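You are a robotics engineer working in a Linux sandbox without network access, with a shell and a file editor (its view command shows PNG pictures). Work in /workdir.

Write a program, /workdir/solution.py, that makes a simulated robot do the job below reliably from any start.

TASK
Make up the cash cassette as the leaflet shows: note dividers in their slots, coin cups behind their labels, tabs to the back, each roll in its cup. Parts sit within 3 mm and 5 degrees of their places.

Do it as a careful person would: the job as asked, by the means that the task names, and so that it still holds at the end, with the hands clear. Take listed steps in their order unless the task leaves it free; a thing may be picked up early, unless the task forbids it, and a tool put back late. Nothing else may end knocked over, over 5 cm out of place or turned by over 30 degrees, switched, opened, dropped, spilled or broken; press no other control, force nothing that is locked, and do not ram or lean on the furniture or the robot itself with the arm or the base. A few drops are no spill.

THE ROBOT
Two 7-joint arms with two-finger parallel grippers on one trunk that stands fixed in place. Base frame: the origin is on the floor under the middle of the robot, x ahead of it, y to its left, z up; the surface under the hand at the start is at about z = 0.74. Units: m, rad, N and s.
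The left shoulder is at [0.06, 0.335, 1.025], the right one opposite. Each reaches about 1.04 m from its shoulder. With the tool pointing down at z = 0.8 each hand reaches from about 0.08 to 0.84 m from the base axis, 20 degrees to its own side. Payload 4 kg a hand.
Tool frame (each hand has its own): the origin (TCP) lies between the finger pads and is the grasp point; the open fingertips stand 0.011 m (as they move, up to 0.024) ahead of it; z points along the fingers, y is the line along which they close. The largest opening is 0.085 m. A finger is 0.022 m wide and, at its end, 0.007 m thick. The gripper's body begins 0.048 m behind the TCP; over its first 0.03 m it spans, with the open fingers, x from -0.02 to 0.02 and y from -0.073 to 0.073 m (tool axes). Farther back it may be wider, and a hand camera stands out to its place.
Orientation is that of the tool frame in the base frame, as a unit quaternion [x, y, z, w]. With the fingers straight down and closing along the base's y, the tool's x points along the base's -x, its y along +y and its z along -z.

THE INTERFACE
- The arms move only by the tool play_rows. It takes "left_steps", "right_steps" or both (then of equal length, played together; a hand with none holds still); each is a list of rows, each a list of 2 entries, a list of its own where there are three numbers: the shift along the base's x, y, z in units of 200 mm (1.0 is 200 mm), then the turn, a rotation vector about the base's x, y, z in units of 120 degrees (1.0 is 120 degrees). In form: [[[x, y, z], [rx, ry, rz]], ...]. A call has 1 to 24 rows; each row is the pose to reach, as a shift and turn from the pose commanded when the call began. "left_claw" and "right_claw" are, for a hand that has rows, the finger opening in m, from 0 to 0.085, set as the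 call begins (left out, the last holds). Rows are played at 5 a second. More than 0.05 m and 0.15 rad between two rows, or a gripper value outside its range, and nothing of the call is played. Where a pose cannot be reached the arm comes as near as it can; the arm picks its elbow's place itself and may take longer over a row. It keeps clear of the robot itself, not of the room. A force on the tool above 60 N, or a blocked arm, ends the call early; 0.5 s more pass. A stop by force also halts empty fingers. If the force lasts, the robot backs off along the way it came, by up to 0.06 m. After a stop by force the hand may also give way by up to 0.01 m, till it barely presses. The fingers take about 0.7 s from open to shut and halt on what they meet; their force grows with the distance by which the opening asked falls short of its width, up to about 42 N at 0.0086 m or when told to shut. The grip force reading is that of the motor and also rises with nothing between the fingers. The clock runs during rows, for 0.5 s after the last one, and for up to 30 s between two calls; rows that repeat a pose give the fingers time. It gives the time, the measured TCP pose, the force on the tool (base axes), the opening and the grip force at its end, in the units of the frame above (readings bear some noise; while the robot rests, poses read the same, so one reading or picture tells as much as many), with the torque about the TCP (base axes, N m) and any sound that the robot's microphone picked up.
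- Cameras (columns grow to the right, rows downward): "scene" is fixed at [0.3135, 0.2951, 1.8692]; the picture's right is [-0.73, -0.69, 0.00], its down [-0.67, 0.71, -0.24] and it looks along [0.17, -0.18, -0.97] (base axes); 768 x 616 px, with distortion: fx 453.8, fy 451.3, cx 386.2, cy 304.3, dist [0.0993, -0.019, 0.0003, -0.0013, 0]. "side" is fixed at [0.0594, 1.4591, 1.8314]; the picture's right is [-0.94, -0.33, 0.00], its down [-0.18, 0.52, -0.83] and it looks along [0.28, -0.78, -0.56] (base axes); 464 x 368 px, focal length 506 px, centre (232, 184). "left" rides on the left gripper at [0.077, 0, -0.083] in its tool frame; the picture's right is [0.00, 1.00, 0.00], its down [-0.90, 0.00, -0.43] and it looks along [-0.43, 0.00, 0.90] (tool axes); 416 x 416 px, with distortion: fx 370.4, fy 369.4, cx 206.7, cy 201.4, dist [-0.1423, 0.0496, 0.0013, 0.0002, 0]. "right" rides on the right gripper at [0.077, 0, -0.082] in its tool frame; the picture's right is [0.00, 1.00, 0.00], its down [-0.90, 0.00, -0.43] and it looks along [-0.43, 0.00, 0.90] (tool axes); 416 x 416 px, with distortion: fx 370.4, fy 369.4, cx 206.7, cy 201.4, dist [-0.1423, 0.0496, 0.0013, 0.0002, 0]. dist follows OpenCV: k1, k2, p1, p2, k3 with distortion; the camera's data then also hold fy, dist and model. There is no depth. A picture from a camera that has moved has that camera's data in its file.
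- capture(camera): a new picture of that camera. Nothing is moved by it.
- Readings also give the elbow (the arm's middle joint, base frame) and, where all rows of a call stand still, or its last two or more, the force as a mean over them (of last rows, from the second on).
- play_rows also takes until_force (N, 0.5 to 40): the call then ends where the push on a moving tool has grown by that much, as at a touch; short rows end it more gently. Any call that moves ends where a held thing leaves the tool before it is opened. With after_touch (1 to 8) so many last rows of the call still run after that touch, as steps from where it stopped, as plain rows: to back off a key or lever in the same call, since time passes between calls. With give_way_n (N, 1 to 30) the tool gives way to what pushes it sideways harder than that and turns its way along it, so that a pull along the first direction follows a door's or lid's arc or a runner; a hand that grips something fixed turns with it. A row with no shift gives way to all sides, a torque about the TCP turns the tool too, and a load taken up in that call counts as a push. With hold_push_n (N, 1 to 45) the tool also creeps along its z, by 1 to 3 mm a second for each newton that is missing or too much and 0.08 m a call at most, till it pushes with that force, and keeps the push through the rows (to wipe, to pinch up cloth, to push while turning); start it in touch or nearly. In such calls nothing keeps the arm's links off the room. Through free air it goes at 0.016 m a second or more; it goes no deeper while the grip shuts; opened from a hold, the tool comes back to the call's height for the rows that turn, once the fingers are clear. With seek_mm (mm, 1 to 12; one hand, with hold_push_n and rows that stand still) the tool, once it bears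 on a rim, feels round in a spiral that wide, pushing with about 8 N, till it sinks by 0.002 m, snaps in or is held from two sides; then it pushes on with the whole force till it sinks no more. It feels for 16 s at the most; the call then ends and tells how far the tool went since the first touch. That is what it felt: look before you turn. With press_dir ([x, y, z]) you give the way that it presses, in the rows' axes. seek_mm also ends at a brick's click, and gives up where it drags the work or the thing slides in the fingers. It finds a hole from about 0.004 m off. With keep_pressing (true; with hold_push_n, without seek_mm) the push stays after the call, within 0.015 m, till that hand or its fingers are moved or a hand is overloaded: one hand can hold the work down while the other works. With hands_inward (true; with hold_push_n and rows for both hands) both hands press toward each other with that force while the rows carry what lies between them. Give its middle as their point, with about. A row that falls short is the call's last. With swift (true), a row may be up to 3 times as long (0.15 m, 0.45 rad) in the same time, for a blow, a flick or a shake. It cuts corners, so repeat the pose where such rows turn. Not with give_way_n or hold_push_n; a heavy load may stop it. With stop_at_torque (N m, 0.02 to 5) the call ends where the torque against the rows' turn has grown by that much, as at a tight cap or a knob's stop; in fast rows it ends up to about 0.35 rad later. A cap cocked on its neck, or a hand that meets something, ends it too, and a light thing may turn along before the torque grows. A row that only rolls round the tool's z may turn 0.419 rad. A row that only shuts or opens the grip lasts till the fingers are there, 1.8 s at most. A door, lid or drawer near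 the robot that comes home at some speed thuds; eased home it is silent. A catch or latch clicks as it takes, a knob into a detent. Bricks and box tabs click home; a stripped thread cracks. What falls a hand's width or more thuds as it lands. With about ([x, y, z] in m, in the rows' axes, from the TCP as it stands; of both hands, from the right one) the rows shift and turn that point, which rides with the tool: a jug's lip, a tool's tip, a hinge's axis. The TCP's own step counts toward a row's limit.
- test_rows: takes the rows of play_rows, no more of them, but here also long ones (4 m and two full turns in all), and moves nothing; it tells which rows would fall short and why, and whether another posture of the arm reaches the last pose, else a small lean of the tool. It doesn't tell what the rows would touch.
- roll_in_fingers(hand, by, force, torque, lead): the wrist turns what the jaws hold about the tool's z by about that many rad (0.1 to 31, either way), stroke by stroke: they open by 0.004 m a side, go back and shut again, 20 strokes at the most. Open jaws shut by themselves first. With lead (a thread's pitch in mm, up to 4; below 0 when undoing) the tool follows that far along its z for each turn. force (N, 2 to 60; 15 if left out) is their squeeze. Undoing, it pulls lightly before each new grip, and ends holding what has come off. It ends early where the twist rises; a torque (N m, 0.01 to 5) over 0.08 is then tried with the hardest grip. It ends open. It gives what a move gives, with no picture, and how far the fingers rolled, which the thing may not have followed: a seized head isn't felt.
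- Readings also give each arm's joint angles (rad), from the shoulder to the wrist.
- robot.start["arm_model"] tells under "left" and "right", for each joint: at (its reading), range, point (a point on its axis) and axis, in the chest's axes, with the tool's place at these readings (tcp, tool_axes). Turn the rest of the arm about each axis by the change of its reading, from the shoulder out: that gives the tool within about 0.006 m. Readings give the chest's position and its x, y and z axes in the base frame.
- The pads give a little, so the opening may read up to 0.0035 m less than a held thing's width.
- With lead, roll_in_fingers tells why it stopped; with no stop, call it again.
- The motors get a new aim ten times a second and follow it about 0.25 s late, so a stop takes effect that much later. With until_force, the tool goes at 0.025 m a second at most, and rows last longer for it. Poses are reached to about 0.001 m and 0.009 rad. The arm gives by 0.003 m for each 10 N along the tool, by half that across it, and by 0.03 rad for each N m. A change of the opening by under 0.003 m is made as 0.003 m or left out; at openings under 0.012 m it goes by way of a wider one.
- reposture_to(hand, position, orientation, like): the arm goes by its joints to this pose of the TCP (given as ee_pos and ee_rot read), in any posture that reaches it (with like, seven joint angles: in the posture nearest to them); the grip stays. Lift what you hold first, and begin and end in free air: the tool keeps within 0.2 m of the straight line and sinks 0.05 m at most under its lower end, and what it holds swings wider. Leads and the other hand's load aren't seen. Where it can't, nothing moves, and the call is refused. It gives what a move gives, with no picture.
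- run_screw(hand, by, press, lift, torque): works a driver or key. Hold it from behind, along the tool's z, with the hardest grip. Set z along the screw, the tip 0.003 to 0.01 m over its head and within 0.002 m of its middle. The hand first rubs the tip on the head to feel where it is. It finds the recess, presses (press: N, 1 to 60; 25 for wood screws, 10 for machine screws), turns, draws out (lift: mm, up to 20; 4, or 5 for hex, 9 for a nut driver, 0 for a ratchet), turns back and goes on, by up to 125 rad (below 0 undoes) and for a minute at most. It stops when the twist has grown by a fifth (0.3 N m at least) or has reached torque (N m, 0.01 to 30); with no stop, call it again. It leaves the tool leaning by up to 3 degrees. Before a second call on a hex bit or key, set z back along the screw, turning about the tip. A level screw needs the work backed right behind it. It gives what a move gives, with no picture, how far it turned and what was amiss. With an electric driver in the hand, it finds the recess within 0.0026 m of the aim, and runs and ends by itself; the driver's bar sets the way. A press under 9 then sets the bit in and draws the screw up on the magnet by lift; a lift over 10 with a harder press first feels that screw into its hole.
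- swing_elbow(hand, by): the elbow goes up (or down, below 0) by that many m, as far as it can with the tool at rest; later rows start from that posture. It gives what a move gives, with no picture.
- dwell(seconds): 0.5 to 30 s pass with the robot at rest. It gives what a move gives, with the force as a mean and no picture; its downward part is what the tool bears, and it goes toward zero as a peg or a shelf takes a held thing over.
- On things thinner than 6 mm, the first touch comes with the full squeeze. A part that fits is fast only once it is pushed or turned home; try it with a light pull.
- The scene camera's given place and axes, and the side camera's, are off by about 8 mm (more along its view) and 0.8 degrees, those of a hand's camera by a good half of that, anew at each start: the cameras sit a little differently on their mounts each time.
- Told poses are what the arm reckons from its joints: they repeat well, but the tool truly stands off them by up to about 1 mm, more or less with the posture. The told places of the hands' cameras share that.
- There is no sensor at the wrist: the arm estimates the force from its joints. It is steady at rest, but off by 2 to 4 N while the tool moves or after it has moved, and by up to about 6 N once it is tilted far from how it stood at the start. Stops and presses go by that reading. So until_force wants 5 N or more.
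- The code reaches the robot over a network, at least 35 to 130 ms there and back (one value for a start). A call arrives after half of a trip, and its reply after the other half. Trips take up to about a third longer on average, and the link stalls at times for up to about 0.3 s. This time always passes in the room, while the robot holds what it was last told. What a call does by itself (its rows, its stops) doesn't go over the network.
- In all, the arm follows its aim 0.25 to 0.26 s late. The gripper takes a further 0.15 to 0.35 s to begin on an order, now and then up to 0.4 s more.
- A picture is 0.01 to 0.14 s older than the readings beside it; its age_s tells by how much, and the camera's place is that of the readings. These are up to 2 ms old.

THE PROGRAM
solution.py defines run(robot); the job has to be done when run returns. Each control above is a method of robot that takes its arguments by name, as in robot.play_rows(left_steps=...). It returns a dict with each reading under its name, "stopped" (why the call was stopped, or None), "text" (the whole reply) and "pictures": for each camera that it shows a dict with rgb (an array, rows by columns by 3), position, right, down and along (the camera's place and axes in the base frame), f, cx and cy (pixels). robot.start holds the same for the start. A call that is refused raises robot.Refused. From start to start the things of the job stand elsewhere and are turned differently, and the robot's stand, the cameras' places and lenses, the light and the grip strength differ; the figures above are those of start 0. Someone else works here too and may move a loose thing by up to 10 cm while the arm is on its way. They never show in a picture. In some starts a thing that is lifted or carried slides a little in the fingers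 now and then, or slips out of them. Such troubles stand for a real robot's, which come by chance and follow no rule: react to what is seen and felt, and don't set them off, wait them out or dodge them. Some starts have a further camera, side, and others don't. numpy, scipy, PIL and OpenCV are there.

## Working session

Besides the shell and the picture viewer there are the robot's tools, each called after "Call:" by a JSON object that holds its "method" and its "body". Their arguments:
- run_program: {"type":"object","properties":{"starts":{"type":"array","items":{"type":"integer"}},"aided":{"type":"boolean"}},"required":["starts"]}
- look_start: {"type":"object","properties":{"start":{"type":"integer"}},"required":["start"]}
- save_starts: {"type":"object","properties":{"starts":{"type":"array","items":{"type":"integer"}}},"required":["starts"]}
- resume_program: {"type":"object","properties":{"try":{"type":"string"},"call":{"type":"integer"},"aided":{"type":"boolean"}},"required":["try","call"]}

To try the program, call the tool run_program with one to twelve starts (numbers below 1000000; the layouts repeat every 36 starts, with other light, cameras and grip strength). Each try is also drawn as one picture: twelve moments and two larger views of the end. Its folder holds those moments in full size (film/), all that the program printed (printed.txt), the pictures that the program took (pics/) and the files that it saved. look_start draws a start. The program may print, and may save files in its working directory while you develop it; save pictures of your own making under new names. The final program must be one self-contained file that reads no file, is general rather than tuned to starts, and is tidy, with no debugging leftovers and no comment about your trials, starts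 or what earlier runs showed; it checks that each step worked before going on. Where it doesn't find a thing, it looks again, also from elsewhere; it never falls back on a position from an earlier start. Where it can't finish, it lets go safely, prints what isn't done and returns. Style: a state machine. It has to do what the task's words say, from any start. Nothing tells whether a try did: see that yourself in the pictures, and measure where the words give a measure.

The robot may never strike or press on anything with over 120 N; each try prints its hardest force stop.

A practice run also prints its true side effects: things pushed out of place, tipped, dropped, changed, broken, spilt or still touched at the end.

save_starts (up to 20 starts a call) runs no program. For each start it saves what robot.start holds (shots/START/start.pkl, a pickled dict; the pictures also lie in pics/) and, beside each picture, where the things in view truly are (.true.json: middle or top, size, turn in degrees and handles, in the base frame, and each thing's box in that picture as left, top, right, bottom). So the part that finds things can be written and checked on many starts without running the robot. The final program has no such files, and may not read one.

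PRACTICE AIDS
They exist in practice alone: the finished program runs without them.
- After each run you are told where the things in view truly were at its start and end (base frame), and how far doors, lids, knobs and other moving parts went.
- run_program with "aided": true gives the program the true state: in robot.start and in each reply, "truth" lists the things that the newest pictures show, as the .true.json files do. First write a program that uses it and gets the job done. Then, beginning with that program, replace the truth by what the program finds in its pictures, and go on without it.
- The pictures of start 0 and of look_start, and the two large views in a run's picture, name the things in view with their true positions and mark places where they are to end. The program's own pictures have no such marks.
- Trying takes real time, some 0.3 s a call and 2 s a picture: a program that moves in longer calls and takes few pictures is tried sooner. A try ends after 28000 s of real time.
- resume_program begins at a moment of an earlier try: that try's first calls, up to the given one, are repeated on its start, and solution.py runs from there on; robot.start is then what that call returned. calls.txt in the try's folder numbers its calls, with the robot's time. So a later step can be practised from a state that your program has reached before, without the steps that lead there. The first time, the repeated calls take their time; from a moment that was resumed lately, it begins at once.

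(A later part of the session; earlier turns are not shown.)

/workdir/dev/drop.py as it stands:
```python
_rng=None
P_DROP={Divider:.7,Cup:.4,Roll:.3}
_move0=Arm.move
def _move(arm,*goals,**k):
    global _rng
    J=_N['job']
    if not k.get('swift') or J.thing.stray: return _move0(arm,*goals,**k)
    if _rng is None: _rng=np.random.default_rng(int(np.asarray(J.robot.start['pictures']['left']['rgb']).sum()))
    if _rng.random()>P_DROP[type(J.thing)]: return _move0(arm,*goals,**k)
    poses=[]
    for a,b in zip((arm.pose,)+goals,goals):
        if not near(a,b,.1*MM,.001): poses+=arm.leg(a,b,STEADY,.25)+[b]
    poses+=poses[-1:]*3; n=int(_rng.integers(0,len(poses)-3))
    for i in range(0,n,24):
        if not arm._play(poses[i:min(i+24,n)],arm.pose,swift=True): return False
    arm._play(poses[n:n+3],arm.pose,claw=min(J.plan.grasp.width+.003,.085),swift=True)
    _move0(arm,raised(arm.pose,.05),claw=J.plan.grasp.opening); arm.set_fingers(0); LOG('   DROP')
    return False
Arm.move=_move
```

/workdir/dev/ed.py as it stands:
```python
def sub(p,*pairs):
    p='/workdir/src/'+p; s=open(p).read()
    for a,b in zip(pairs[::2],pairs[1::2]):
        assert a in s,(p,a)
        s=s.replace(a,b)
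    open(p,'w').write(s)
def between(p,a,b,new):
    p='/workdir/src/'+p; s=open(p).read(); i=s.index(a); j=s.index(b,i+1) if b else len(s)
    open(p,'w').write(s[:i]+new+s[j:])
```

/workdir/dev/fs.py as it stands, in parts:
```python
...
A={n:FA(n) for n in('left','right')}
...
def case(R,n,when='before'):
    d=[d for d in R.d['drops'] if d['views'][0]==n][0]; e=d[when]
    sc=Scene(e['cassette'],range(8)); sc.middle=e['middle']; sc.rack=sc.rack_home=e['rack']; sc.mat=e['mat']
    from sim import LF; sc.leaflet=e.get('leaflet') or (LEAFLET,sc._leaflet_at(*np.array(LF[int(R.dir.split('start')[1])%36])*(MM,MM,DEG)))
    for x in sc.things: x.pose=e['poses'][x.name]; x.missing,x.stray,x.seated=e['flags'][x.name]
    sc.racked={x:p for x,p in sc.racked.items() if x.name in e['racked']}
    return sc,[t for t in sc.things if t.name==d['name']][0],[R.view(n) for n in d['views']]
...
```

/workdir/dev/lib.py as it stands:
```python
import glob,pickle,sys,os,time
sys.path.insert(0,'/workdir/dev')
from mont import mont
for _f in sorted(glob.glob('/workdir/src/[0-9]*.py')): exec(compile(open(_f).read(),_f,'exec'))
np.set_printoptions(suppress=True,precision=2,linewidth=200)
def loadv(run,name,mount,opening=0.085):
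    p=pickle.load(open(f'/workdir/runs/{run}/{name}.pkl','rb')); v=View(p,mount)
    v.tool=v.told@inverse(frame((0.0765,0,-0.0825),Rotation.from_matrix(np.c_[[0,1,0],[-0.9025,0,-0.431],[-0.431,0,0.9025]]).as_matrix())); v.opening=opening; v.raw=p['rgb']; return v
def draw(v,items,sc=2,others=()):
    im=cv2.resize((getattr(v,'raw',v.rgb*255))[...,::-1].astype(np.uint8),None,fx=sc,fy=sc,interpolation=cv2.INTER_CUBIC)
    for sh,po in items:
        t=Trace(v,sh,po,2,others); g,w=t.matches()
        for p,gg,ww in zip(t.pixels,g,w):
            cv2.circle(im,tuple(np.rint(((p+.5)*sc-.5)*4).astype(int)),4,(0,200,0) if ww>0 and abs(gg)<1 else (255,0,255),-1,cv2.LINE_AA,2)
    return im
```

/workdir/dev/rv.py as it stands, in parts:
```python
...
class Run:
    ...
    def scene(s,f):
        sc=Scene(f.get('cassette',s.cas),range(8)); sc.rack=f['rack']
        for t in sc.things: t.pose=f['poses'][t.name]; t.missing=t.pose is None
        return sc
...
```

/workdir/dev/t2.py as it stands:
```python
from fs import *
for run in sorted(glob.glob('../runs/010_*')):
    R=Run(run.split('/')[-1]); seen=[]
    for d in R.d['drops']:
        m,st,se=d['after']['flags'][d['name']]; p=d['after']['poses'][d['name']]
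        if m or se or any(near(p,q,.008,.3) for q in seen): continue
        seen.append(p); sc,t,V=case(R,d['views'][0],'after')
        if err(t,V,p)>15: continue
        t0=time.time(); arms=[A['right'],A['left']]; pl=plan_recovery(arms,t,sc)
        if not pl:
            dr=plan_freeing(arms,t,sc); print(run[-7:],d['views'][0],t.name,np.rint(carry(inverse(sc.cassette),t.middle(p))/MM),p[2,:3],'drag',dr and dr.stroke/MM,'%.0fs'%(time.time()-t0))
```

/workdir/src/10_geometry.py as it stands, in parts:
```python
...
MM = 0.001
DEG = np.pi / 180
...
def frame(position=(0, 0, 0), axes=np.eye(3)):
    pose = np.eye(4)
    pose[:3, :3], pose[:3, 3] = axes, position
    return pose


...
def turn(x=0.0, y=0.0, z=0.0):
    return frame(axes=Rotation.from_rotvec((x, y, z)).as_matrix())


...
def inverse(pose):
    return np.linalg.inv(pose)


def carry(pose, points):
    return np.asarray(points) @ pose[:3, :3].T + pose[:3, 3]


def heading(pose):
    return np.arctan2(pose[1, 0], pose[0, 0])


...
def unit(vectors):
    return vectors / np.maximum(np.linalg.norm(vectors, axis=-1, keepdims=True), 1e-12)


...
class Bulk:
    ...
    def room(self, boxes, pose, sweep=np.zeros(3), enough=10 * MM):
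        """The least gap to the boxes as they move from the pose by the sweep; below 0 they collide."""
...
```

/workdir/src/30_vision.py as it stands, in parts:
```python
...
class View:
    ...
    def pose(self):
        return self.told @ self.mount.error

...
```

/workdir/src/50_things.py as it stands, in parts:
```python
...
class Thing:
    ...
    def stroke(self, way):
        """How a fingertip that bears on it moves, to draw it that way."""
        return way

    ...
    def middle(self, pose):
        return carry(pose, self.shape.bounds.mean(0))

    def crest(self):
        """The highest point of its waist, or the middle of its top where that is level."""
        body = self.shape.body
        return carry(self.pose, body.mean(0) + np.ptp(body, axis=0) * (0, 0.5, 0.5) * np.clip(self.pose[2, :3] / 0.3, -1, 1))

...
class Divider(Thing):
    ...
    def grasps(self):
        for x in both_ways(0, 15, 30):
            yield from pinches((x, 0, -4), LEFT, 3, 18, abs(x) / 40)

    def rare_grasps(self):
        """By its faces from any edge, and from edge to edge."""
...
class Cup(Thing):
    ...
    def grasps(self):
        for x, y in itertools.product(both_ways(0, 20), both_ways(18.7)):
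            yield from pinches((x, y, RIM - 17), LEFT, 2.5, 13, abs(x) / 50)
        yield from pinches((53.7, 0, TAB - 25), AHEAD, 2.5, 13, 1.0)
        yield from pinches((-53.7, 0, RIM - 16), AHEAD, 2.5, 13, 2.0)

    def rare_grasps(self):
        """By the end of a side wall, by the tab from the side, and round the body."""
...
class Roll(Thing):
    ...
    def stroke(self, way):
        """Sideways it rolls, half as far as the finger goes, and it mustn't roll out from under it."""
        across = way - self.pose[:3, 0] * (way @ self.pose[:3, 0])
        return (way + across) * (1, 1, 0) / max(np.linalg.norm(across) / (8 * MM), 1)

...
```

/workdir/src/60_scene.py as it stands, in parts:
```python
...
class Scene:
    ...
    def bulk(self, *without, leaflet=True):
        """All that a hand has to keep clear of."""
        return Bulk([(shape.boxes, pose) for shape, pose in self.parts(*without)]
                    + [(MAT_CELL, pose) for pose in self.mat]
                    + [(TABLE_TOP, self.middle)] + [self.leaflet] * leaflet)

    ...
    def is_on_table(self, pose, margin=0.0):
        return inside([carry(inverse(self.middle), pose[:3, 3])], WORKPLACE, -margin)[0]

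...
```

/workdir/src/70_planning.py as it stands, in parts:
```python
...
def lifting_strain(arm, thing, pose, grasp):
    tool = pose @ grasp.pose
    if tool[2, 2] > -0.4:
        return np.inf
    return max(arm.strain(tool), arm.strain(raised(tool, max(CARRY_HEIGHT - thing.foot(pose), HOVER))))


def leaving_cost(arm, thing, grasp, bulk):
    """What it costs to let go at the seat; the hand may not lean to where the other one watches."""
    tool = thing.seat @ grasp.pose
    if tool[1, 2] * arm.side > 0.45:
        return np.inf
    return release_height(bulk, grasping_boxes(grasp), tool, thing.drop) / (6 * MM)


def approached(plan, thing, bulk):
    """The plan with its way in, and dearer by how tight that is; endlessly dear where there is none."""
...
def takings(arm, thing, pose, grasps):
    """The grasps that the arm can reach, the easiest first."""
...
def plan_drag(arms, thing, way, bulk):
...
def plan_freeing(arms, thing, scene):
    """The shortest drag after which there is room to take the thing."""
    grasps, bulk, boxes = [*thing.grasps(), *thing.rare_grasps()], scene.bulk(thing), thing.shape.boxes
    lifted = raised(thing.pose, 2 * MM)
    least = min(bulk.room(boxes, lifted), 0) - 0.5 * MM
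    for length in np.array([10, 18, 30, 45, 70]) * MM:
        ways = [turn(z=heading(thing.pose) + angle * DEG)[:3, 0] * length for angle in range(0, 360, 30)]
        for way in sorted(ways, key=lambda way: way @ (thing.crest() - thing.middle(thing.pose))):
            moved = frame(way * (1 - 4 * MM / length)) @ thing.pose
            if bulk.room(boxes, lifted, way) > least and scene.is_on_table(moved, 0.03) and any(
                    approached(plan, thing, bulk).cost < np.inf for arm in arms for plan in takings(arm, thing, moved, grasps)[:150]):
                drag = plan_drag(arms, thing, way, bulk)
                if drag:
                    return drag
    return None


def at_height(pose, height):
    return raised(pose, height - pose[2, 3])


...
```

```bash
cd /workdir/dev && cp t2.py noplan.py && cat > t.py <<'E'
from fs import *
R=Run('010_start9'); sc,t,V=case(R,139,'after'); G=[*t.grasps(),*t.rare_grasps()]; b=sc.bulk(t)
for x in sc.things[11:]: print(x.name,np.rint(carry(inverse(t.pose),x.pose[:3,3])/MM),end='; ')
for n,a in A.items():
    T=takings(a,t,t.pose,G); print(n,len(T),sum(approached(p,t,b).cost<np.inf for p in T),sum(lifting_strain(a,t,t.seat,g)<np.inf and leaving_cost(a,t,g,b)<np.inf for g in G))
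E
python3 t.py; python3 fs.py 010 4 1 9:139:1 17:39:1 18:20:1 2:39:1; seq 0 35 | OMP_NUM_THREADS=1 xargs -P2 -n18 python3 sim.py | sort -n | grep -v '^[0-9]* [0-9]*s$'
```

```text
1 ct roll [-0. -0.  0.]; 2 ct roll [105. -82.  -0.]; 5 ct roll [106.  68.   1.]; 10 ct roll [-7. 19.  1.]; 20 ct roll [105. -33.   1.]; 50 ct roll [ -7. -82.   4.]; 1 euro roll [105.  18.   2.]; 2 euro roll [-6. 69.  4.]; left 2198 0 317
right 3824 0 118
1 PULL 44/30 PUSH 1.3>0.0 5s
2 5ctroll:NONE 10ctrol:NONE 1euroro:NONE 2euroro:NONE 2s
3 PULL 10/5 2s
4 PULL 20/10 PUSH 0.5>0.0 3s
9 PULL 20/30 1ctroll:0,0/p-40/s174>180/12.2 PUSH 1.1>None 3s
11 PULL 15/5 2s
12 PULL 10/10 2s
13 leftnot:-30,0/p40/s67>0/3.9 2s
15 PULL 10/5 2s
17 PULL 10/5 2s
20 PULL 20/10 PUSH 0.5>0.0 3s
22 PULL 49/40 PUSH 1.7>0.0 6s
23 PULL 30/20 PUSH 0.9>0.0 3s
25 PULL 10/10 2s
29 PULL 10/0 2s
30 PULL 30/35 PUSH 1.3>0.1 5s
31 PULL 20/5 2s
35 PULL 10/10 2s
```

View /workdir/view/a.png

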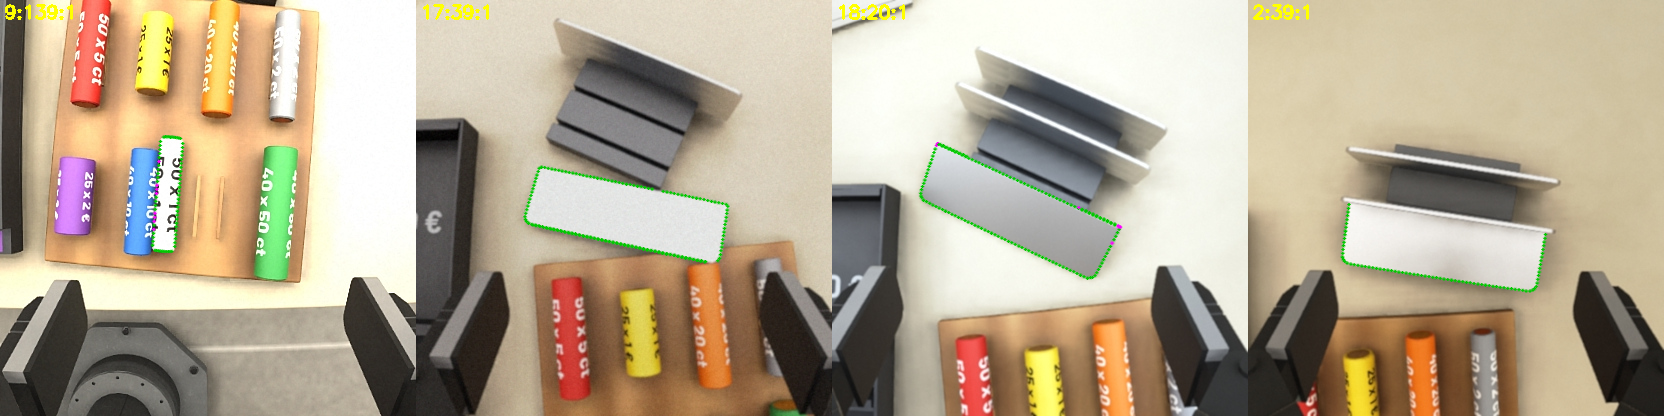

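```bash
cd /workdir/dev && python3 - <<'E'
from ed import *
between('70_planning.py','    for length in np.array([10, 18','def at_height','''    uphill = thing.crest() - thing.middle(thing.pose)
    ways = [turn(z=heading(thing.pose) + angle * DEG)[:3, 0] * length * MM
            for length in (10, 18, 30, 45, 70) for angle in range(0, 360, 30)]
    for way in sorted(ways, key=lambda way: way @ way / np.linalg.norm(thing.stroke(way)) + unit(way) @ uphill / 4):
        moved = frame(way - unit(way) * 4 * MM) @ thing.pose
        if bulk.room(boxes, lifted, way) < least or not scene.is_on_table(moved, 0.03):
            continue
        plans = [plan for arm in arms for plan in takings(arm, thing, moved, grasps)]
        if any(approached(plan, thing, bulk).cost < np.inf for plan in plans[::len(plans) // 500 + 1]):
            drag = plan_drag(arms, thing, way, bulk)
            if drag:
                return drag
    return None


''')
sub('50_things.py','np.linalg.norm(across) / (8 * MM)','np.linalg.norm(across) / (6 * MM)')
E
sed -i "s/glob.glob('..\/runs\/010_\*')/glob.glob('..\/runs\/'+sys.argv[1])/" noplan.py; python3 noplan.py 010_start9 & python3 noplan.py '010_start1[78]'; wait; ./build.sh /workdir/dev/drop.py
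```

```text
start17 39 middle note divider [  77. -304.    7.] [-0.04 -0.99  0.1 ] drag [ 9.72 43.94  0.  ] 3s
start18 20 right note divider [ 131. -276.   11.] [-0.   -0.92 -0.4 ] drag [-4.29 -9.03  0.  ] 5s
start18 42 right note divider [ 129. -275.   11.] [-0.    0.92  0.38] drag [-4.29 -9.03  0.  ] 5s
_start9 139 1 ct roll [-105. -302.   19.] [0.01 0.   1.  ] drag [17.93 -1.6  -0.  ] 29s
2227 solution.py
```

Call:
{"method": "run_program", "body": {"starts": [2,9,17,18,24,25,26,27,28,29,30,32], "aided": true}}

```text
start 2: the program ran to its end; ended at 649 s after 175 calls; force stops 0; side effects: none; picture: runs/014_start2/film.png
truly, at the start (base frame, m): note divider middle [0.651, -0.406, 0.769], turned -98.0 degrees; note divider middle [0.683, -0.41, 0.769], turned -98.0 degrees; note divider middle [0.715, -0.414, 0.769], turned -98.0 degrees; one cent cup middle [0.602, 0.246, 0.767], turned -92.0 degrees; two cent cup middle [0.437, 0.403, 0.767], turned -76.0 degrees; five cent cup middle [0.409, 0.325, 0.767], turned 92.0 degrees; ten cent cup middle [0.452, 0.175, 0.767], turned -91.0 degrees; twenty cent cup middle [0.58, 0.321, 0.767], turned -79.0 degrees; fifty cent cup middle [0.642, 0.429, 0.767], turned -89.0 degrees; one euro cup middle [0.422, 0.235, 0.767], turned -85.0 degrees; two euro cup middle [0.591, 0.174, 0.767], turned -89.0 degrees; one cent roll middle [0.426, -0.394, 0.758], turned -87.0 degrees; two cent roll middle [0.541, -0.435, 0.76], turned -87.0 degrees; five cent roll middle [0.532, -0.286, 0.761], turned -87.0 degrees; ten cent roll middle [0.423, -0.342, 0.76], turned -87.0 degrees; twenty cent roll middle [0.538, -0.386, 0.761], turned -87.0 degrees
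truly, at the end (base frame, m): note divider middle [0.625, -0.403, 0.753], turned -98.0 degrees; note divider middle [0.597, -0.049, 0.771], turned -180.0 degrees; note divider middle [0.596, 0.038, 0.771], turned 180.0 degrees; one cent cup middle [0.602, 0.246, 0.767], turned -92.0 degrees; two cent cup middle [0.437, 0.403, 0.767], turned -76.0 degrees; five cent cup middle [0.409, 0.325, 0.767], turned 92.0 degrees; ten cent cup middle [0.452, 0.175, 0.767], turned -91.0 degrees; twenty cent cup middle [0.58, 0.321, 0.767], turned -79.0 degrees; fifty cent cup middle [0.642, 0.429, 0.767], turned -89.0 degrees; one euro cup middle [0.422, 0.235, 0.767], turned -85.0 degrees; two euro cup middle [0.591, 0.174, 0.767], turned -89.0 degrees; one cent roll middle [0.426, -0.394, 0.758], turned -87.0 degrees; two cent roll middle [0.541, -0.435, 0.76], turned -87.0 degrees; five cent roll middle [0.532, -0.286, 0.761], turned -87.0 degrees; ten cent roll middle [0.423, -0.342, 0.76], turned -87.0 degrees; twenty cent roll middle [0.538, -0.386, 0.761], turned -87.0 degrees
Not done: right note divider, 1 ct cup, 2 ct cup, 5 ct cup, 10 ct cup, 20 ct cup, 50 ct cup, 1 euro cup, 2 euro cup, 1 ct roll, 2 ct roll, 5 ct roll, 10 ct roll, 20 ct roll, 50 ct roll, 1 euro roll, 2 euro roll
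t649 rightD:dNNNNNNNNNNN

start 9: the program ran to its end; ended at 1289 s after 300 calls; force stops 0; side effects: none; picture: runs/014_start9/film.png
truly, at the start (base frame, m): note divider middle [0.782, -0.26, 0.769], turned -85.0 degrees; note divider middle [0.814, -0.257, 0.769], turned -85.0 degrees; note divider middle [0.846, -0.254, 0.769], turned -85.0 degrees; one cent cup middle [0.761, 0.397, 0.767], turned -95.0 degrees; two cent cup middle [0.579, 0.551, 0.767], turned -99.0 degrees; five cent cup middle [0.584, 0.473, 0.767], turned -81.0 degrees; ten cent cup middle [0.574, 0.342, 0.767], turned -92.0 degrees; twenty cent cup middle [0.758, 0.471, 0.767], turned -88.0 degrees; fifty cent cup middle [0.774, 0.557, 0.767], turned -58.0 degrees; one euro cup middle [0.586, 0.403, 0.767], turned -87.0 degrees; two euro cup middle [0.767, 0.329, 0.767], turned -93.0 degrees; one cent roll middle [0.564, -0.233, 0.758], turned -96.0 degrees; two cent roll middle [0.671, -0.292, 0.76], turned -96.0 degrees; five cent roll middle [0.685, -0.143, 0.761], turned -96.0 degrees; ten cent roll middle [0.569, -0.182, 0.76], turned -96.0 degrees; twenty cent roll middle [0.676, -0.243, 0.761], turned -96.0 degrees
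truly, at the end (base frame, m): note divider middle [0.746, 0.012, 0.771], turned 0.0 degrees; note divider middle [0.727, -0.109, 0.748], turned 177.0 degrees; note divider middle [0.746, 0.188, 0.771], turned -180.0 degrees; one cent cup middle [0.761, 0.397, 0.767], turned -95.0 degrees; two cent cup middle [0.579, 0.551, 0.767], turned -99.0 degrees; five cent cup middle [0.584, 0.473, 0.767], turned -81.0 degrees; ten cent cup middle [0.574, 0.342, 0.767], turned -92.0 degrees; twenty cent cup middle [0.758, 0.471, 0.767], turned -88.0 degrees; fifty cent cup middle [0.774, 0.557, 0.767], turned -58.0 degrees; one euro cup middle [0.586, 0.403, 0.767], turned -87.0 degrees; two euro cup middle [0.767, 0.329, 0.767], turned -93.0 degrees; one cent roll middle [0.564, -0.233, 0.758], turned -96.0 degrees; two cent roll middle [0.671, -0.292, 0.76], turned -96.0 degrees; five cent roll middle [0.685, -0.143, 0.761], turned -96.0 degrees; ten cent roll middle [0.569, -0.182, 0.76], turned -96.0 degrees; twenty cent roll middle [0.676, -0.243, 0.761], turned -96.0 degrees
Not done: middle note divider, left note divider, 1 ct cup, 2 ct cup, 5 ct cup, 10 ct cup, 20 ct cup, 50 ct cup, 1 euro cup, 2 euro cup, 1 ct roll, 2 ct roll, 5 ct roll, 10 ct roll, 20 ct roll, 50 ct roll, 1 euro roll, 2 euro roll
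t1289 rightD:pdH; middleD:dNNNNNNNNNNN; leftD:dNNNNNNNNNN

start 17: the program ran to its end; ended at 1585 s after 711 calls; force stops 0; side effects: none; picture: runs/014_start17/film.png
truly, at the start (base frame, m): note divider middle [0.81, -0.292, 0.769], turned -115.0 degrees; note divider middle [0.839, -0.306, 0.769], turned -115.0 degrees; note divider middle [0.868, -0.319, 0.769], turned -115.0 degrees; one cent cup middle [0.718, 0.293, 0.767], turned -91.0 degrees; two cent cup middle [0.559, 0.463, 0.767], turned -106.0 degrees; five cent cup middle [0.589, 0.386, 0.767], turned -88.0 degrees; ten cent cup middle [0.56, 0.233, 0.767], turned -98.0 degrees; twenty cent cup middle [0.802, 0.358, 0.767], turned -90.0 degrees; fifty cent cup middle [0.708, 0.487, 0.767], turned -66.0 degrees; one euro cup middle [0.579, 0.306, 0.767], turned -89.0 degrees; two euro cup middle [0.744, 0.231, 0.767], turned -89.0 degrees; one cent roll middle [0.563, -0.375, 0.758], turned -85.0 degrees; two cent roll middle [0.678, -0.413, 0.76], turned -85.0 degrees; five cent roll middle [0.665, -0.264, 0.761], turned -85.0 degrees; ten cent roll middle [0.558, -0.324, 0.76], turned -85.0 degrees; twenty cent roll middle [0.674, -0.364, 0.761], turned -85.0 degrees
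truly, at the end (base frame, m): note divider middle [0.746, -0.088, 0.771], turned 0.0 degrees; note divider middle [0.746, 0.001, 0.771], turned -180.0 degrees; note divider middle [0.746, 0.088, 0.771], turned 180.0 degrees; one cent cup middle [0.608, 0.155, 0.774], turned -90.0 degrees; two cent cup middle [0.608, 0.11, 0.774], turned -90.0 degrees; five cent cup middle [0.609, 0.066, 0.774], turned -90.0 degrees; ten cent cup middle [0.608, 0.022, 0.774], turned -90.0 degrees; twenty cent cup middle [0.608, -0.021, 0.774], turned -90.0 degrees; fifty cent cup middle [0.608, -0.066, 0.774], turned -90.0 degrees; one euro cup middle [0.608, -0.109, 0.774], turned -90.0 degrees; two euro cup middle [0.608, -0.154, 0.774], turned -90.0 degrees; one cent roll middle [0.608, 0.154, 0.759], turned -88.0 degrees; two cent roll middle [0.608, 0.11, 0.761], turned -91.0 degrees; five cent roll middle [0.61, 0.067, 0.762], turned -91.0 degrees; ten cent roll middle [0.608, 0.022, 0.761], turned -90.0 degrees; twenty cent roll middle [0.608, -0.022, 0.762], turned -90.0 degrees
The cassette is made up.
t1585 rightD:dH; middleD:d; leftD:pdH; 1ctcup:.; 10ctcup:gd.; 20ctcup:d; 2eurocup:dnn; 5ctroll:d; 1euroroll:d

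start 18: the program ran to its end; ended at 1720 s after 758 calls; force stops 0; side effects: none; picture: runs/014_start18/film.png
truly, at the start (base frame, m): note divider middle [0.737, -0.188, 0.769], turned -116.0 degrees; note divider middle [0.766, -0.202, 0.769], turned -116.0 degrees; note divider middle [0.795, -0.216, 0.769], turned -116.0 degrees; one cent cup middle [0.626, 0.409, 0.767], turned -88.0 degrees; two cent cup middle [0.484, 0.551, 0.767], turned -74.0 degrees; five cent cup middle [0.483, 0.477, 0.767], turned -90.0 degrees; ten cent cup middle [0.458, 0.33, 0.767], turned -96.0 degrees; twenty cent cup middle [0.643, 0.476, 0.767], turned -82.0 degrees; fifty cent cup middle [0.684, 0.582, 0.767], turned -56.0 degrees; one euro cup middle [0.468, 0.418, 0.767], turned -92.0 degrees; two euro cup middle [0.688, 0.338, 0.767], turned -78.0 degrees; one cent roll middle [0.473, -0.26, 0.758], turned -84.0 degrees; two cent roll middle [0.59, -0.296, 0.76], turned -84.0 degrees; five cent roll middle [0.575, -0.148, 0.761], turned -84.0 degrees; ten cent roll middle [0.468, -0.208, 0.76], turned -84.0 degrees; twenty cent roll middle [0.585, -0.247, 0.761], turned -84.0 degrees
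truly, at the end (base frame, m): note divider middle [0.646, 0.012, 0.771], turned 180.0 degrees; note divider middle [0.646, 0.1, 0.771], turned 180.0 degrees; note divider middle [0.646, 0.188, 0.771], turned 0.0 degrees; one cent cup middle [0.508, 0.254, 0.774], turned -90.0 degrees; two cent cup middle [0.509, 0.21, 0.774], turned -90.0 degrees; five cent cup middle [0.507, 0.166, 0.774], turned -90.0 degrees; ten cent cup middle [0.508, 0.122, 0.774], turned -90.0 degrees; twenty cent cup middle [0.507, 0.078, 0.774], turned -90.0 degrees; fifty cent cup middle [0.508, 0.034, 0.774], turned -90.0 degrees; one euro cup middle [0.509, -0.01, 0.774], turned -90.0 degrees; two euro cup middle [0.508, -0.054, 0.774], turned -90.0 degrees; one cent roll middle [0.508, 0.254, 0.759], turned 90.0 degrees; two cent roll middle [0.506, 0.21, 0.761], turned 91.0 degrees; five cent roll middle [0.509, 0.167, 0.762], turned -90.0 degrees; ten cent roll middle [0.508, 0.122, 0.761], turned -89.0 degrees; twenty cent roll middle [0.507, 0.077, 0.762], turned -89.0 degrees
The cassette is made up.
t1720 rightD:dH; leftD:dH; 5ctcup:d; 10ctcup:d; 50ctcup:dH; 2eurocup:g; 1ctroll:d; 2ctroll:d; 5ctroll:dm; 20ctroll:d; 1euroroll:dcm

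start 24: the program ran to its end; ended at 2128 s after 1057 calls; force stops 0; side effects: none; picture: runs/014_start24/film.png
truly, at the start (base frame, m): note divider middle [0.783, -0.302, 0.769], turned -129.0 degrees; note divider middle [0.808, -0.321, 0.769], turned -129.0 degrees; note divider middle [0.833, -0.341, 0.769], turned -129.0 degrees; one cent cup middle [0.63, 0.302, 0.767], turned -87.0 degrees; two cent cup middle [0.492, 0.466, 0.767], turned -75.0 degrees; five cent cup middle [0.475, 0.387, 0.767], turned -91.0 degrees; ten cent cup middle [0.46, 0.231, 0.767], turned -86.0 degrees; twenty cent cup middle [0.681, 0.372, 0.767], turned -79.0 degrees; fifty cent cup middle [0.626, 0.44, 0.767], turned -87.0 degrees; one euro cup middle [0.473, 0.315, 0.767], turned -88.0 degrees; two euro cup middle [0.646, 0.232, 0.767], turned -90.0 degrees; one cent roll middle [0.479, -0.358, 0.758], turned -84.0 degrees; two cent roll middle [0.596, -0.395, 0.76], turned -84.0 degrees; five cent roll middle [0.581, -0.246, 0.761], turned -84.0 degrees; ten cent roll middle [0.474, -0.307, 0.76], turned -84.0 degrees; twenty cent roll middle [0.591, -0.346, 0.761], turned -84.0 degrees
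truly, at the end (base frame, m): note divider middle [0.647, -0.088, 0.771], turned -180.0 degrees; note divider middle [0.647, 0.001, 0.771], turned 0.0 degrees; note divider middle [0.647, 0.088, 0.771], turned -180.0 degrees; one cent cup middle [0.508, 0.155, 0.774], turned -90.0 degrees; two cent cup middle [0.508, 0.11, 0.774], turned -90.0 degrees; five cent cup middle [0.508, 0.066, 0.774], turned -90.0 degrees; ten cent cup middle [0.509, 0.022, 0.774], turned -90.0 degrees; twenty cent cup middle [0.508, -0.022, 0.774], turned -90.0 degrees; fifty cent cup middle [0.508, -0.065, 0.774], turned -90.0 degrees; one euro cup middle [0.509, -0.11, 0.774], turned -90.0 degrees; two euro cup middle [0.508, -0.154, 0.774], turned -90.0 degrees; one cent roll middle [0.515, 0.154, 0.759], turned -90.0 degrees; two cent roll middle [0.509, 0.109, 0.761], turned -90.0 degrees; five cent roll middle [0.509, 0.066, 0.762], turned -90.0 degrees; ten cent roll middle [0.51, 0.023, 0.761], turned -90.0 degrees; twenty cent roll middle [0.508, -0.022, 0.762], turned -90.0 degrees
The cassette is made up.
t2128 middleD:dH; leftD:dH; 2ctcup:.; 5ctcup:d; 10ctcup:d; 2eurocup:d; 1ctroll:d; 2ctroll:dmm; 5ctroll:bbbbbl; 10ctroll:bbbbblc.; 50ctroll:bbbbbl.mmc.mc.

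start 25: the program ran to its end; ended at 613 s after 215 calls; force stops 0; side effects: none; picture: runs/014_start25/film.png
truly, at the start (base frame, m): note divider middle [0.776, -0.409, 0.769], turned -79.0 degrees; note divider middle [0.808, -0.403, 0.769], turned -79.0 degrees; note divider middle [0.839, -0.397, 0.769], turned -79.0 degrees; one cent cup middle [0.668, 0.25, 0.767], turned -86.0 degrees; two cent cup middle [0.528, 0.398, 0.767], turned -78.0 degrees; five cent cup middle [0.508, 0.328, 0.767], turned -93.0 degrees; ten cent cup middle [0.551, 0.174, 0.767], turned -91.0 degrees; twenty cent cup middle [0.772, 0.315, 0.767], turned -89.0 degrees; fifty cent cup middle [0.669, 0.395, 0.767], turned -98.0 degrees; one euro cup middle [0.522, 0.251, 0.767], turned -95.0 degrees; two euro cup middle [0.68, 0.182, 0.767], turned -93.0 degrees; one cent roll middle [0.535, -0.44, 0.758], turned -90.0 degrees; two cent roll middle [0.647, -0.489, 0.76], turned -90.0 degrees; five cent roll middle [0.648, -0.34, 0.761], turned -90.0 degrees; ten cent roll middle [0.536, -0.389, 0.76], turned -90.0 degrees; twenty cent roll middle [0.647, -0.44, 0.761], turned -90.0 degrees
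truly, at the end (base frame, m): note divider middle [0.697, -0.138, 0.771], turned 0.0 degrees; note divider middle [0.726, -0.347, 0.742], turned -90.0 degrees; note divider middle [0.838, -0.398, 0.769], turned -80.0 degrees; one cent cup middle [0.668, 0.25, 0.767], turned -86.0 degrees; two cent cup middle [0.528, 0.398, 0.767], turned -78.0 degrees; five cent cup middle [0.508, 0.328, 0.767], turned -93.0 degrees; ten cent cup middle [0.551, 0.174, 0.767], turned -91.0 degrees; twenty cent cup middle [0.772, 0.315, 0.767], turned -89.0 degrees; fifty cent cup middle [0.669, 0.395, 0.767], turned -98.0 degrees; one euro cup middle [0.522, 0.251, 0.767], turned -95.0 degrees; two euro cup middle [0.68, 0.182, 0.767], turned -93.0 degrees; one cent roll middle [0.535, -0.44, 0.758], turned -90.0 degrees; two cent roll middle [0.647, -0.489, 0.76], turned -90.0 degrees; five cent roll middle [0.648, -0.34, 0.761], turned -90.0 degrees; ten cent roll middle [0.536, -0.389, 0.76], turned -90.0 degrees; twenty cent roll middle [0.647, -0.44, 0.761], turned -90.0 degrees
Not done: middle note divider, left note divider, 1 ct cup, 2 ct cup, 5 ct cup, 10 ct cup, 20 ct cup, 50 ct cup, 1 euro cup, 2 euro cup, 1 ct roll, 2 ct roll, 5 ct roll, 10 ct roll, 20 ct roll, 50 ct roll, 1 euro roll, 2 euro roll
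t613 rightD:dH; middleD:dnNNNNNNNNnn; leftD:NNNNNNNN

start 26: the program ran to its end; ended at 1405 s after 634 calls; force stops 0; side effects: none; picture: runs/014_start26/film.png
truly, at the start (base frame, m): note divider middle [0.684, -0.343, 0.769], turned -58.0 degrees; note divider middle [0.712, -0.327, 0.769], turned -58.0 degrees; note divider middle [0.739, -0.31, 0.769], turned -58.0 degrees; one cent cup middle [0.569, 0.304, 0.767], turned -86.0 degrees; two cent cup middle [0.448, 0.477, 0.767], turned -96.0 degrees; five cent cup middle [0.426, 0.394, 0.767], turned -74.0 degrees; ten cent cup middle [0.416, 0.233, 0.767], turned -104.0 degrees; twenty cent cup middle [0.571, 0.388, 0.767], turned -79.0 degrees; fifty cent cup middle [0.666, 0.456, 0.767], turned 88.0 degrees; one euro cup middle [0.432, 0.312, 0.767], turned -87.0 degrees; two euro cup middle [0.627, 0.227, 0.767], turned -92.0 degrees; one cent roll middle [0.417, -0.35, 0.758], turned -86.0 degrees; two cent roll middle [0.532, -0.39, 0.76], turned -86.0 degrees; five cent roll middle [0.521, -0.241, 0.761], turned -86.0 degrees; ten cent roll middle [0.413, -0.299, 0.76], turned -86.0 degrees; twenty cent roll middle [0.528, -0.341, 0.761], turned -86.0 degrees
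truly, at the end (base frame, m): note divider middle [0.597, -0.088, 0.771], turned 0.0 degrees; note divider middle [0.597, 0.001, 0.771], turned 0.0 degrees; note divider middle [0.596, 0.089, 0.771], turned 0.0 degrees; one cent cup middle [0.458, 0.154, 0.774], turned -90.0 degrees; two cent cup middle [0.458, 0.11, 0.774], turned -90.0 degrees; five cent cup middle [0.458, 0.067, 0.774], turned -90.0 degrees; ten cent cup middle [0.458, 0.022, 0.774], turned -90.0 degrees; twenty cent cup middle [0.458, -0.022, 0.774], turned -90.0 degrees; fifty cent cup middle [0.458, -0.066, 0.774], turned -90.0 degrees; one euro cup middle [0.458, -0.11, 0.774], turned -90.0 degrees; two euro cup middle [0.458, -0.154, 0.774], turned -90.0 degrees; one cent roll middle [0.459, 0.154, 0.759], turned -91.0 degrees; two cent roll middle [0.458, 0.11, 0.761], turned -90.0 degrees; five cent roll middle [0.457, 0.067, 0.762], turned -89.0 degrees; ten cent roll middle [0.459, 0.022, 0.761], turned -89.0 degrees; twenty cent roll middle [0.458, -0.021, 0.762], turned -90.0 degrees
The cassette is made up.
t1405 rightD:d; middleD:d; leftD:d; 1ctcup:.; 5ctcup:d.; 10ctcup:d; 20ctcup:d; 2eurocup:d

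start 27: the program ran to its end; ended at 1647 s after 721 calls; force stops 0; side effects: none; picture: runs/014_start27/film.png
truly, at the start (base frame, m): note divider middle [0.705, -0.308, 0.769], turned -57.0 degrees; note divider middle [0.731, -0.291, 0.769], turned -57.0 degrees; note divider middle [0.758, -0.273, 0.769], turned -57.0 degrees; one cent cup middle [0.652, 0.305, 0.767], turned -95.0 degrees; two cent cup middle [0.464, 0.465, 0.767], turned 102.0 degrees; five cent cup middle [0.483, 0.386, 0.767], turned -83.0 degrees; ten cent cup middle [0.467, 0.22, 0.767], turned -95.0 degrees; twenty cent cup middle [0.616, 0.382, 0.767], turned -87.0 degrees; fifty cent cup middle [0.645, 0.486, 0.767], turned -99.0 degrees; one euro cup middle [0.481, 0.3, 0.767], turned -94.0 degrees; two euro cup middle [0.609, 0.22, 0.767], turned -92.0 degrees; one cent roll middle [0.472, -0.37, 0.758], turned -87.0 degrees; two cent roll middle [0.586, -0.412, 0.76], turned -87.0 degrees; five cent roll middle [0.579, -0.263, 0.761], turned -87.0 degrees; ten cent roll middle [0.469, -0.318, 0.76], turned -87.0 degrees; twenty cent roll middle [0.584, -0.363, 0.761], turned -87.0 degrees
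truly, at the end (base frame, m): note divider middle [0.647, -0.088, 0.771], turned 0.0 degrees; note divider middle [0.646, 0.0, 0.771], turned 0.0 degrees; note divider middle [0.646, 0.088, 0.771], turned 0.0 degrees; one cent cup middle [0.508, 0.154, 0.774], turned -90.0 degrees; two cent cup middle [0.508, 0.11, 0.774], turned -90.0 degrees; five cent cup middle [0.507, 0.066, 0.774], turned -90.0 degrees; ten cent cup middle [0.508, 0.022, 0.774], turned -90.0 degrees; twenty cent cup middle [0.509, -0.022, 0.774], turned -90.0 degrees; fifty cent cup middle [0.508, -0.066, 0.774], turned -90.0 degrees; one euro cup middle [0.508, -0.11, 0.774], turned -90.0 degrees; two euro cup middle [0.508, -0.154, 0.774], turned -90.0 degrees; one cent roll middle [0.508, 0.154, 0.759], turned -90.0 degrees; two cent roll middle [0.507, 0.108, 0.761], turned -90.0 degrees; five cent roll middle [0.508, 0.067, 0.762], turned -89.0 degrees; ten cent roll middle [0.508, 0.022, 0.761], turned -90.0 degrees; twenty cent roll middle [0.508, -0.022, 0.762], turned -90.0 degrees
The cassette is made up.
t1647 rightD:dH; leftD:d; 1ctcup:.; 5ctcup:d; 20ctcup:d; 50ctcup:gd; 2eurocup:d; 1ctroll:dc.; 10ctroll:d; 1euroroll:dmm

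start 28: the program ran to its end; ended at 1702 s after 741 calls; force stops 0; side effects: none; picture: runs/014_start28/film.png
truly, at the start (base frame, m): note divider middle [0.792, -0.377, 0.769], turned -60.0 degrees; note divider middle [0.819, -0.361, 0.769], turned -60.0 degrees; note divider middle [0.847, -0.345, 0.769], turned -60.0 degrees; one cent cup middle [0.666, 0.251, 0.767], turned -85.0 degrees; two cent cup middle [0.487, 0.43, 0.767], turned -112.0 degrees; five cent cup middle [0.499, 0.348, 0.767], turned -94.0 degrees; ten cent cup middle [0.485, 0.186, 0.767], turned -97.0 degrees; twenty cent cup middle [0.649, 0.326, 0.767], turned -81.0 degrees; fifty cent cup middle [0.709, 0.419, 0.767], turned -84.0 degrees; one euro cup middle [0.461, 0.273, 0.767], turned -88.0 degrees; two euro cup middle [0.627, 0.187, 0.767], turned -86.0 degrees; one cent roll middle [0.478, -0.416, 0.758], turned -91.0 degrees; two cent roll middle [0.589, -0.467, 0.76], turned -91.0 degrees; five cent roll middle [0.592, -0.317, 0.761], turned -91.0 degrees; ten cent roll middle [0.479, -0.364, 0.76], turned -91.0 degrees; twenty cent roll middle [0.59, -0.417, 0.761], turned -91.0 degrees
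truly, at the end (base frame, m): note divider middle [0.646, -0.137, 0.771], turned 0.0 degrees; note divider middle [0.646, -0.05, 0.771], turned 0.0 degrees; note divider middle [0.647, 0.039, 0.771], turned 0.0 degrees; one cent cup middle [0.508, 0.104, 0.774], turned -90.0 degrees; two cent cup middle [0.508, 0.061, 0.774], turned -90.0 degrees; five cent cup middle [0.509, 0.017, 0.774], turned -90.0 degrees; ten cent cup middle [0.507, -0.027, 0.774], turned -90.0 degrees; twenty cent cup middle [0.508, -0.072, 0.774], turned -90.0 degrees; fifty cent cup middle [0.507, -0.115, 0.774], turned -90.0 degrees; one euro cup middle [0.508, -0.16, 0.774], turned -90.0 degrees; two euro cup middle [0.508, -0.203, 0.774], turned -90.0 degrees; one cent roll middle [0.508, 0.103, 0.759], turned -90.0 degrees; two cent roll middle [0.508, 0.06, 0.761], turned -90.0 degrees; five cent roll middle [0.507, 0.016, 0.762], turned -90.0 degrees; ten cent roll middle [0.508, -0.028, 0.761], turned -90.0 degrees; twenty cent roll middle [0.508, -0.072, 0.762], turned -89.0 degrees
The cassette is made up.
t1702 rightD:dddH; leftD:dH; 2ctcup:d; 5ctcup:d.; 10ctcup:.; 20ctcup:dbbbbbl; 2ctroll:d; 5ctroll:d; 20ctroll:d; 1euroroll:dc.; 2euroroll:d

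start 29: the program ran to its end; ended at 1777 s after 786 calls; force stops 0; side effects: none; picture: runs/014_start29/film.png
truly, at the start (base frame, m): note divider middle [0.758, -0.25, 0.769], turned -63.0 degrees; note divider middle [0.786, -0.236, 0.769], turned -63.0 degrees; note divider middle [0.815, -0.221, 0.769], turned -63.0 degrees; one cent cup middle [0.695, 0.351, 0.767], turned -85.0 degrees; two cent cup middle [0.542, 0.507, 0.767], turned -70.0 degrees; five cent cup middle [0.513, 0.417, 0.767], turned -84.0 degrees; ten cent cup middle [0.518, 0.278, 0.767], turned -97.0 degrees; twenty cent cup middle [0.677, 0.433, 0.767], turned -89.0 degrees; fifty cent cup middle [0.702, 0.515, 0.767], turned -111.0 degrees; one euro cup middle [0.535, 0.352, 0.767], turned -89.0 degrees; two euro cup middle [0.692, 0.279, 0.767], turned -93.0 degrees; one cent roll middle [0.523, -0.292, 0.758], turned -95.0 degrees; two cent roll middle [0.63, -0.351, 0.76], turned -95.0 degrees; five cent roll middle [0.644, -0.202, 0.761], turned -95.0 degrees; ten cent roll middle [0.528, -0.241, 0.76], turned -95.0 degrees; twenty cent roll middle [0.635, -0.302, 0.761], turned -95.0 degrees
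truly, at the end (base frame, m): note divider middle [0.697, -0.037, 0.771], turned 0.0 degrees; note divider middle [0.696, 0.051, 0.771], turned 0.0 degrees; note divider middle [0.696, 0.138, 0.771], turned 0.0 degrees; one cent cup middle [0.557, 0.204, 0.774], turned -90.0 degrees; two cent cup middle [0.558, 0.16, 0.774], turned -90.0 degrees; five cent cup middle [0.558, 0.116, 0.774], turned -90.0 degrees; ten cent cup middle [0.558, 0.072, 0.774], turned -90.0 degrees; twenty cent cup middle [0.558, 0.029, 0.774], turned -90.0 degrees; fifty cent cup middle [0.558, -0.016, 0.774], turned -90.0 degrees; one euro cup middle [0.558, -0.06, 0.774], turned -90.0 degrees; two euro cup middle [0.559, -0.104, 0.774], turned -90.0 degrees; one cent roll middle [0.557, 0.202, 0.759], turned -90.0 degrees; two cent roll middle [0.558, 0.161, 0.761], turned -90.0 degrees; five cent roll middle [0.558, 0.116, 0.762], turned -89.0 degrees; ten cent roll middle [0.558, 0.073, 0.761], turned -89.0 degrees; twenty cent roll middle [0.557, 0.028, 0.762], turned -90.0 degrees
The cassette is made up.
t1777 middleD:d; leftD:pdH; 1ctcup:dnH; 2ctcup:d; 10ctcup:gd; 20ctcup:dH; 50ctcup:d; 1ctroll:dm; 2ctroll:d; 10ctroll:d; 2euroroll:d

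start 30: the program ran to its end; ended at 207 s after 108 calls; force stops 0; side effects: none; picture: runs/014_start30/film.png
truly, at the start (base frame, m): note divider middle [0.832, -0.397, 0.769], turned -97.0 degrees; note divider middle [0.864, -0.4, 0.769], turned -97.0 degrees; note divider middle [0.896, -0.404, 0.769], turned -97.0 degrees; one cent cup middle [0.751, 0.246, 0.767], turned -86.0 degrees; two cent cup middle [0.554, 0.412, 0.767], turned -94.0 degrees; five cent cup middle [0.591, 0.343, 0.767], turned -92.0 degrees; ten cent cup middle [0.57, 0.188, 0.767], turned -96.0 degrees; twenty cent cup middle [0.776, 0.314, 0.767], turned -93.0 degrees; fifty cent cup middle [0.692, 0.444, 0.767], turned -109.0 degrees; one euro cup middle [0.602, 0.269, 0.767], turned -80.0 degrees; two euro cup middle [0.744, 0.181, 0.767], turned -90.0 degrees; one cent roll middle [0.563, -0.43, 0.758], turned -98.0 degrees; two cent roll middle [0.667, -0.494, 0.76], turned -98.0 degrees; five cent roll middle [0.688, -0.346, 0.761], turned -98.0 degrees; ten cent roll middle [0.57, -0.38, 0.76], turned -98.0 degrees; twenty cent roll middle [0.674, -0.445, 0.761], turned -98.0 degrees
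truly, at the end (base frame, m): note divider middle [0.832, -0.397, 0.769], turned -97.0 degrees; note divider middle [0.864, -0.4, 0.769], turned -97.0 degrees; note divider middle [0.896, -0.404, 0.769], turned -97.0 degrees; one cent cup middle [0.751, 0.246, 0.767], turned -86.0 degrees; two cent cup middle [0.554, 0.412, 0.767], turned -94.0 degrees; five cent cup middle [0.591, 0.343, 0.767], turned -92.0 degrees; ten cent cup middle [0.57, 0.188, 0.767], turned -96.0 degrees; twenty cent cup middle [0.776, 0.314, 0.767], turned -93.0 degrees; fifty cent cup middle [0.692, 0.444, 0.767], turned -109.0 degrees; one euro cup middle [0.602, 0.269, 0.767], turned -80.0 degrees; two euro cup middle [0.744, 0.181, 0.767], turned -90.0 degrees; one cent roll middle [0.563, -0.43, 0.758], turned -98.0 degrees; two cent roll middle [0.667, -0.494, 0.76], turned -98.0 degrees; five cent roll middle [0.688, -0.346, 0.761], turned -98.0 degrees; ten cent roll middle [0.57, -0.38, 0.76], turned -98.0 degrees; twenty cent roll middle [0.674, -0.445, 0.761], turned -98.0 degrees
Not done: right note divider, middle note divider, left note divider, 1 ct cup, 2 ct cup, 5 ct cup, 10 ct cup, 20 ct cup, 50 ct cup, 1 euro cup, 2 euro cup, 1 ct roll, 2 ct roll, 5 ct roll, 10 ct roll, 20 ct roll, 50 ct roll, 1 euro roll, 2 euro roll
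t207 rightD:NNNNNNNNNNNN; middleD:NNNNNNNNNNN; leftD:NNNNNNNNNNN

start 32: the program ran to its end; ended at 1399 s after 624 calls; force stops 0; side effects: none; picture: runs/014_start32/film.png
truly, at the start (base frame, m): note divider middle [0.695, -0.344, 0.769], turned -82.0 degrees; note divider middle [0.727, -0.34, 0.769], turned -82.0 degrees; note divider middle [0.758, -0.335, 0.769], turned -82.0 degrees; one cent cup middle [0.616, 0.25, 0.767], turned -83.0 degrees; two cent cup middle [0.479, 0.423, 0.767], turned -114.0 degrees; five cent cup middle [0.491, 0.316, 0.767], turned -88.0 degrees; ten cent cup middle [0.467, 0.19, 0.767], turned -93.0 degrees; twenty cent cup middle [0.7, 0.323, 0.767], turned -78.0 degrees; fifty cent cup middle [0.689, 0.423, 0.767], turned -66.0 degrees; one euro cup middle [0.485, 0.252, 0.767], turned -89.0 degrees; two euro cup middle [0.604, 0.183, 0.767], turned -94.0 degrees; one cent roll middle [0.481, -0.394, 0.758], turned -90.0 degrees; two cent roll middle [0.593, -0.442, 0.76], turned -90.0 degrees; five cent roll middle [0.593, -0.293, 0.761], turned -90.0 degrees; ten cent roll middle [0.481, -0.343, 0.76], turned -90.0 degrees; twenty cent roll middle [0.593, -0.393, 0.761], turned -90.0 degrees
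truly, at the end (base frame, m): note divider middle [0.646, -0.138, 0.771], turned -180.0 degrees; note divider middle [0.646, -0.049, 0.771], turned -180.0 degrees; note divider middle [0.647, 0.038, 0.771], turned -180.0 degrees; one cent cup middle [0.508, 0.104, 0.774], turned -90.0 degrees; two cent cup middle [0.507, 0.06, 0.774], turned -90.0 degrees; five cent cup middle [0.508, 0.016, 0.774], turned -90.0 degrees; ten cent cup middle [0.508, -0.028, 0.774], turned -90.0 degrees; twenty cent cup middle [0.509, -0.072, 0.774], turned -90.0 degrees; fifty cent cup middle [0.508, -0.116, 0.774], turned -90.0 degrees; one euro cup middle [0.508, -0.16, 0.774], turned -90.0 degrees; two euro cup middle [0.508, -0.204, 0.774], turned -90.0 degrees; one cent roll middle [0.508, 0.104, 0.759], turned -90.0 degrees; two cent roll middle [0.507, 0.06, 0.761], turned -89.0 degrees; five cent roll middle [0.508, 0.016, 0.762], turned -89.0 degrees; ten cent roll middle [0.508, -0.029, 0.761], turned -89.0 degrees; twenty cent roll middle [0.508, -0.073, 0.762], turned -90.0 degrees
The cassette is made up.
t1399 leftD:dH; 1ctcup:d; 2ctcup:d; 1eurocup:d; 5ctroll:d; 1euroroll:d; 2euroroll:d
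```

```bash
cd /workdir && grep -h leaflet runs/014_*/log.txt | tr -s ' ' | tr '\n' ';'; echo; grep -m2 'rack v' runs/014_start30/log.txt; for s in 2 9 25; do grep 'survey' runs/014_start$s/log.txt | tr -s ' ' | cut -c1-110 | awk '!s[$3 $7 $8]++' | head -5; done; cd dev; python3 rv.py 014_start30 2 1 19r 20r; cp ../view/a.png ../view/b1.png
```

```text
 leaflet True [269.2 120.7 3. ]; leaflet True [260.4 26.1 17.9]; leaflet True [245.9 104.3 4.4]; leaflet True [202.9 73.5 5.9]; leaflet True [195.6 109.3 -5.4]; leaflet True [230.5 134.1 -9.5]; leaflet True [254.3 87.7 -9.3]; leaflet True [184.1 27. 4. ]; leaflet True [251.5 49.7 -3.4]; leaflet True [221.9 34.3 7.5]; leaflet True [226.2 75.2 -2.5]; leaflet True [243.3 -65.4 6.7];
   rack v18 [True] None ['']
   rack v19 [False] [ 863.6 -400.6  -96.8] ['err[-0.2  0.2 -0. ] yaw0 tilt0']
 survey v23 right note divider stray [ 95. -352. 13.] up[ 0. -0.8 -0.6] q0.89 err[-1.8 0.7 -0.2]
 survey v42 right note divider stray [ 94. -353. 13.] up[ 0. -0.8 -0.6] q0.83 err[-1.8 0.5 1.1]
 survey v72 middle note divider seated q0.94 err[-1.2 0.2 0.2]
 survey v23 right note divider stray [ 65. -108. 36.] up[ 0. -1. -0.] q0.98 err[-0.7 -0.1 -0.3]
 survey v39 middle note divider stray [ 48. -209. 8.] up[-0. -1. -0.3] q0.90 err[-1.2 -0. 0.2]
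 survey v44 left note divider MISSING
 survey v47 left note divider stray [256. 69. 13.] up[-0. -0.9 -0.3] q0.81 err[187.7 -18.6 -18.2]
 survey v50 left note divider stray [146. 90. 30.] up[-0. -0.1 1. ] q0.79 err[78.1 1.6 -1.2]
 survey v22 right note divider stray [ 101. -296. 15.] up[-0. 1. 0.2] q0.95 err[-0.8 -0.3 -1.6]
 survey v38 middle note divider stray [ 77. -344. 17.] up[-0. -0.7 0.7] q0.95 err[-0.9 0.6 -1.2]
 survey v41 middle note divider stray [ 90. -344. 6.] up[ 0. -1. 0.3] q0.97 err[-0.8 0.8 -1.1]
 survey v76 middle note divider stray [ 97. -341. 1.] up[ 0. -1. -0.] q0.98 err[-1. -0.4 -1.6]
 survey v79 right note divider seated q0.97 err[-1.1 0.4 -0.1]
```

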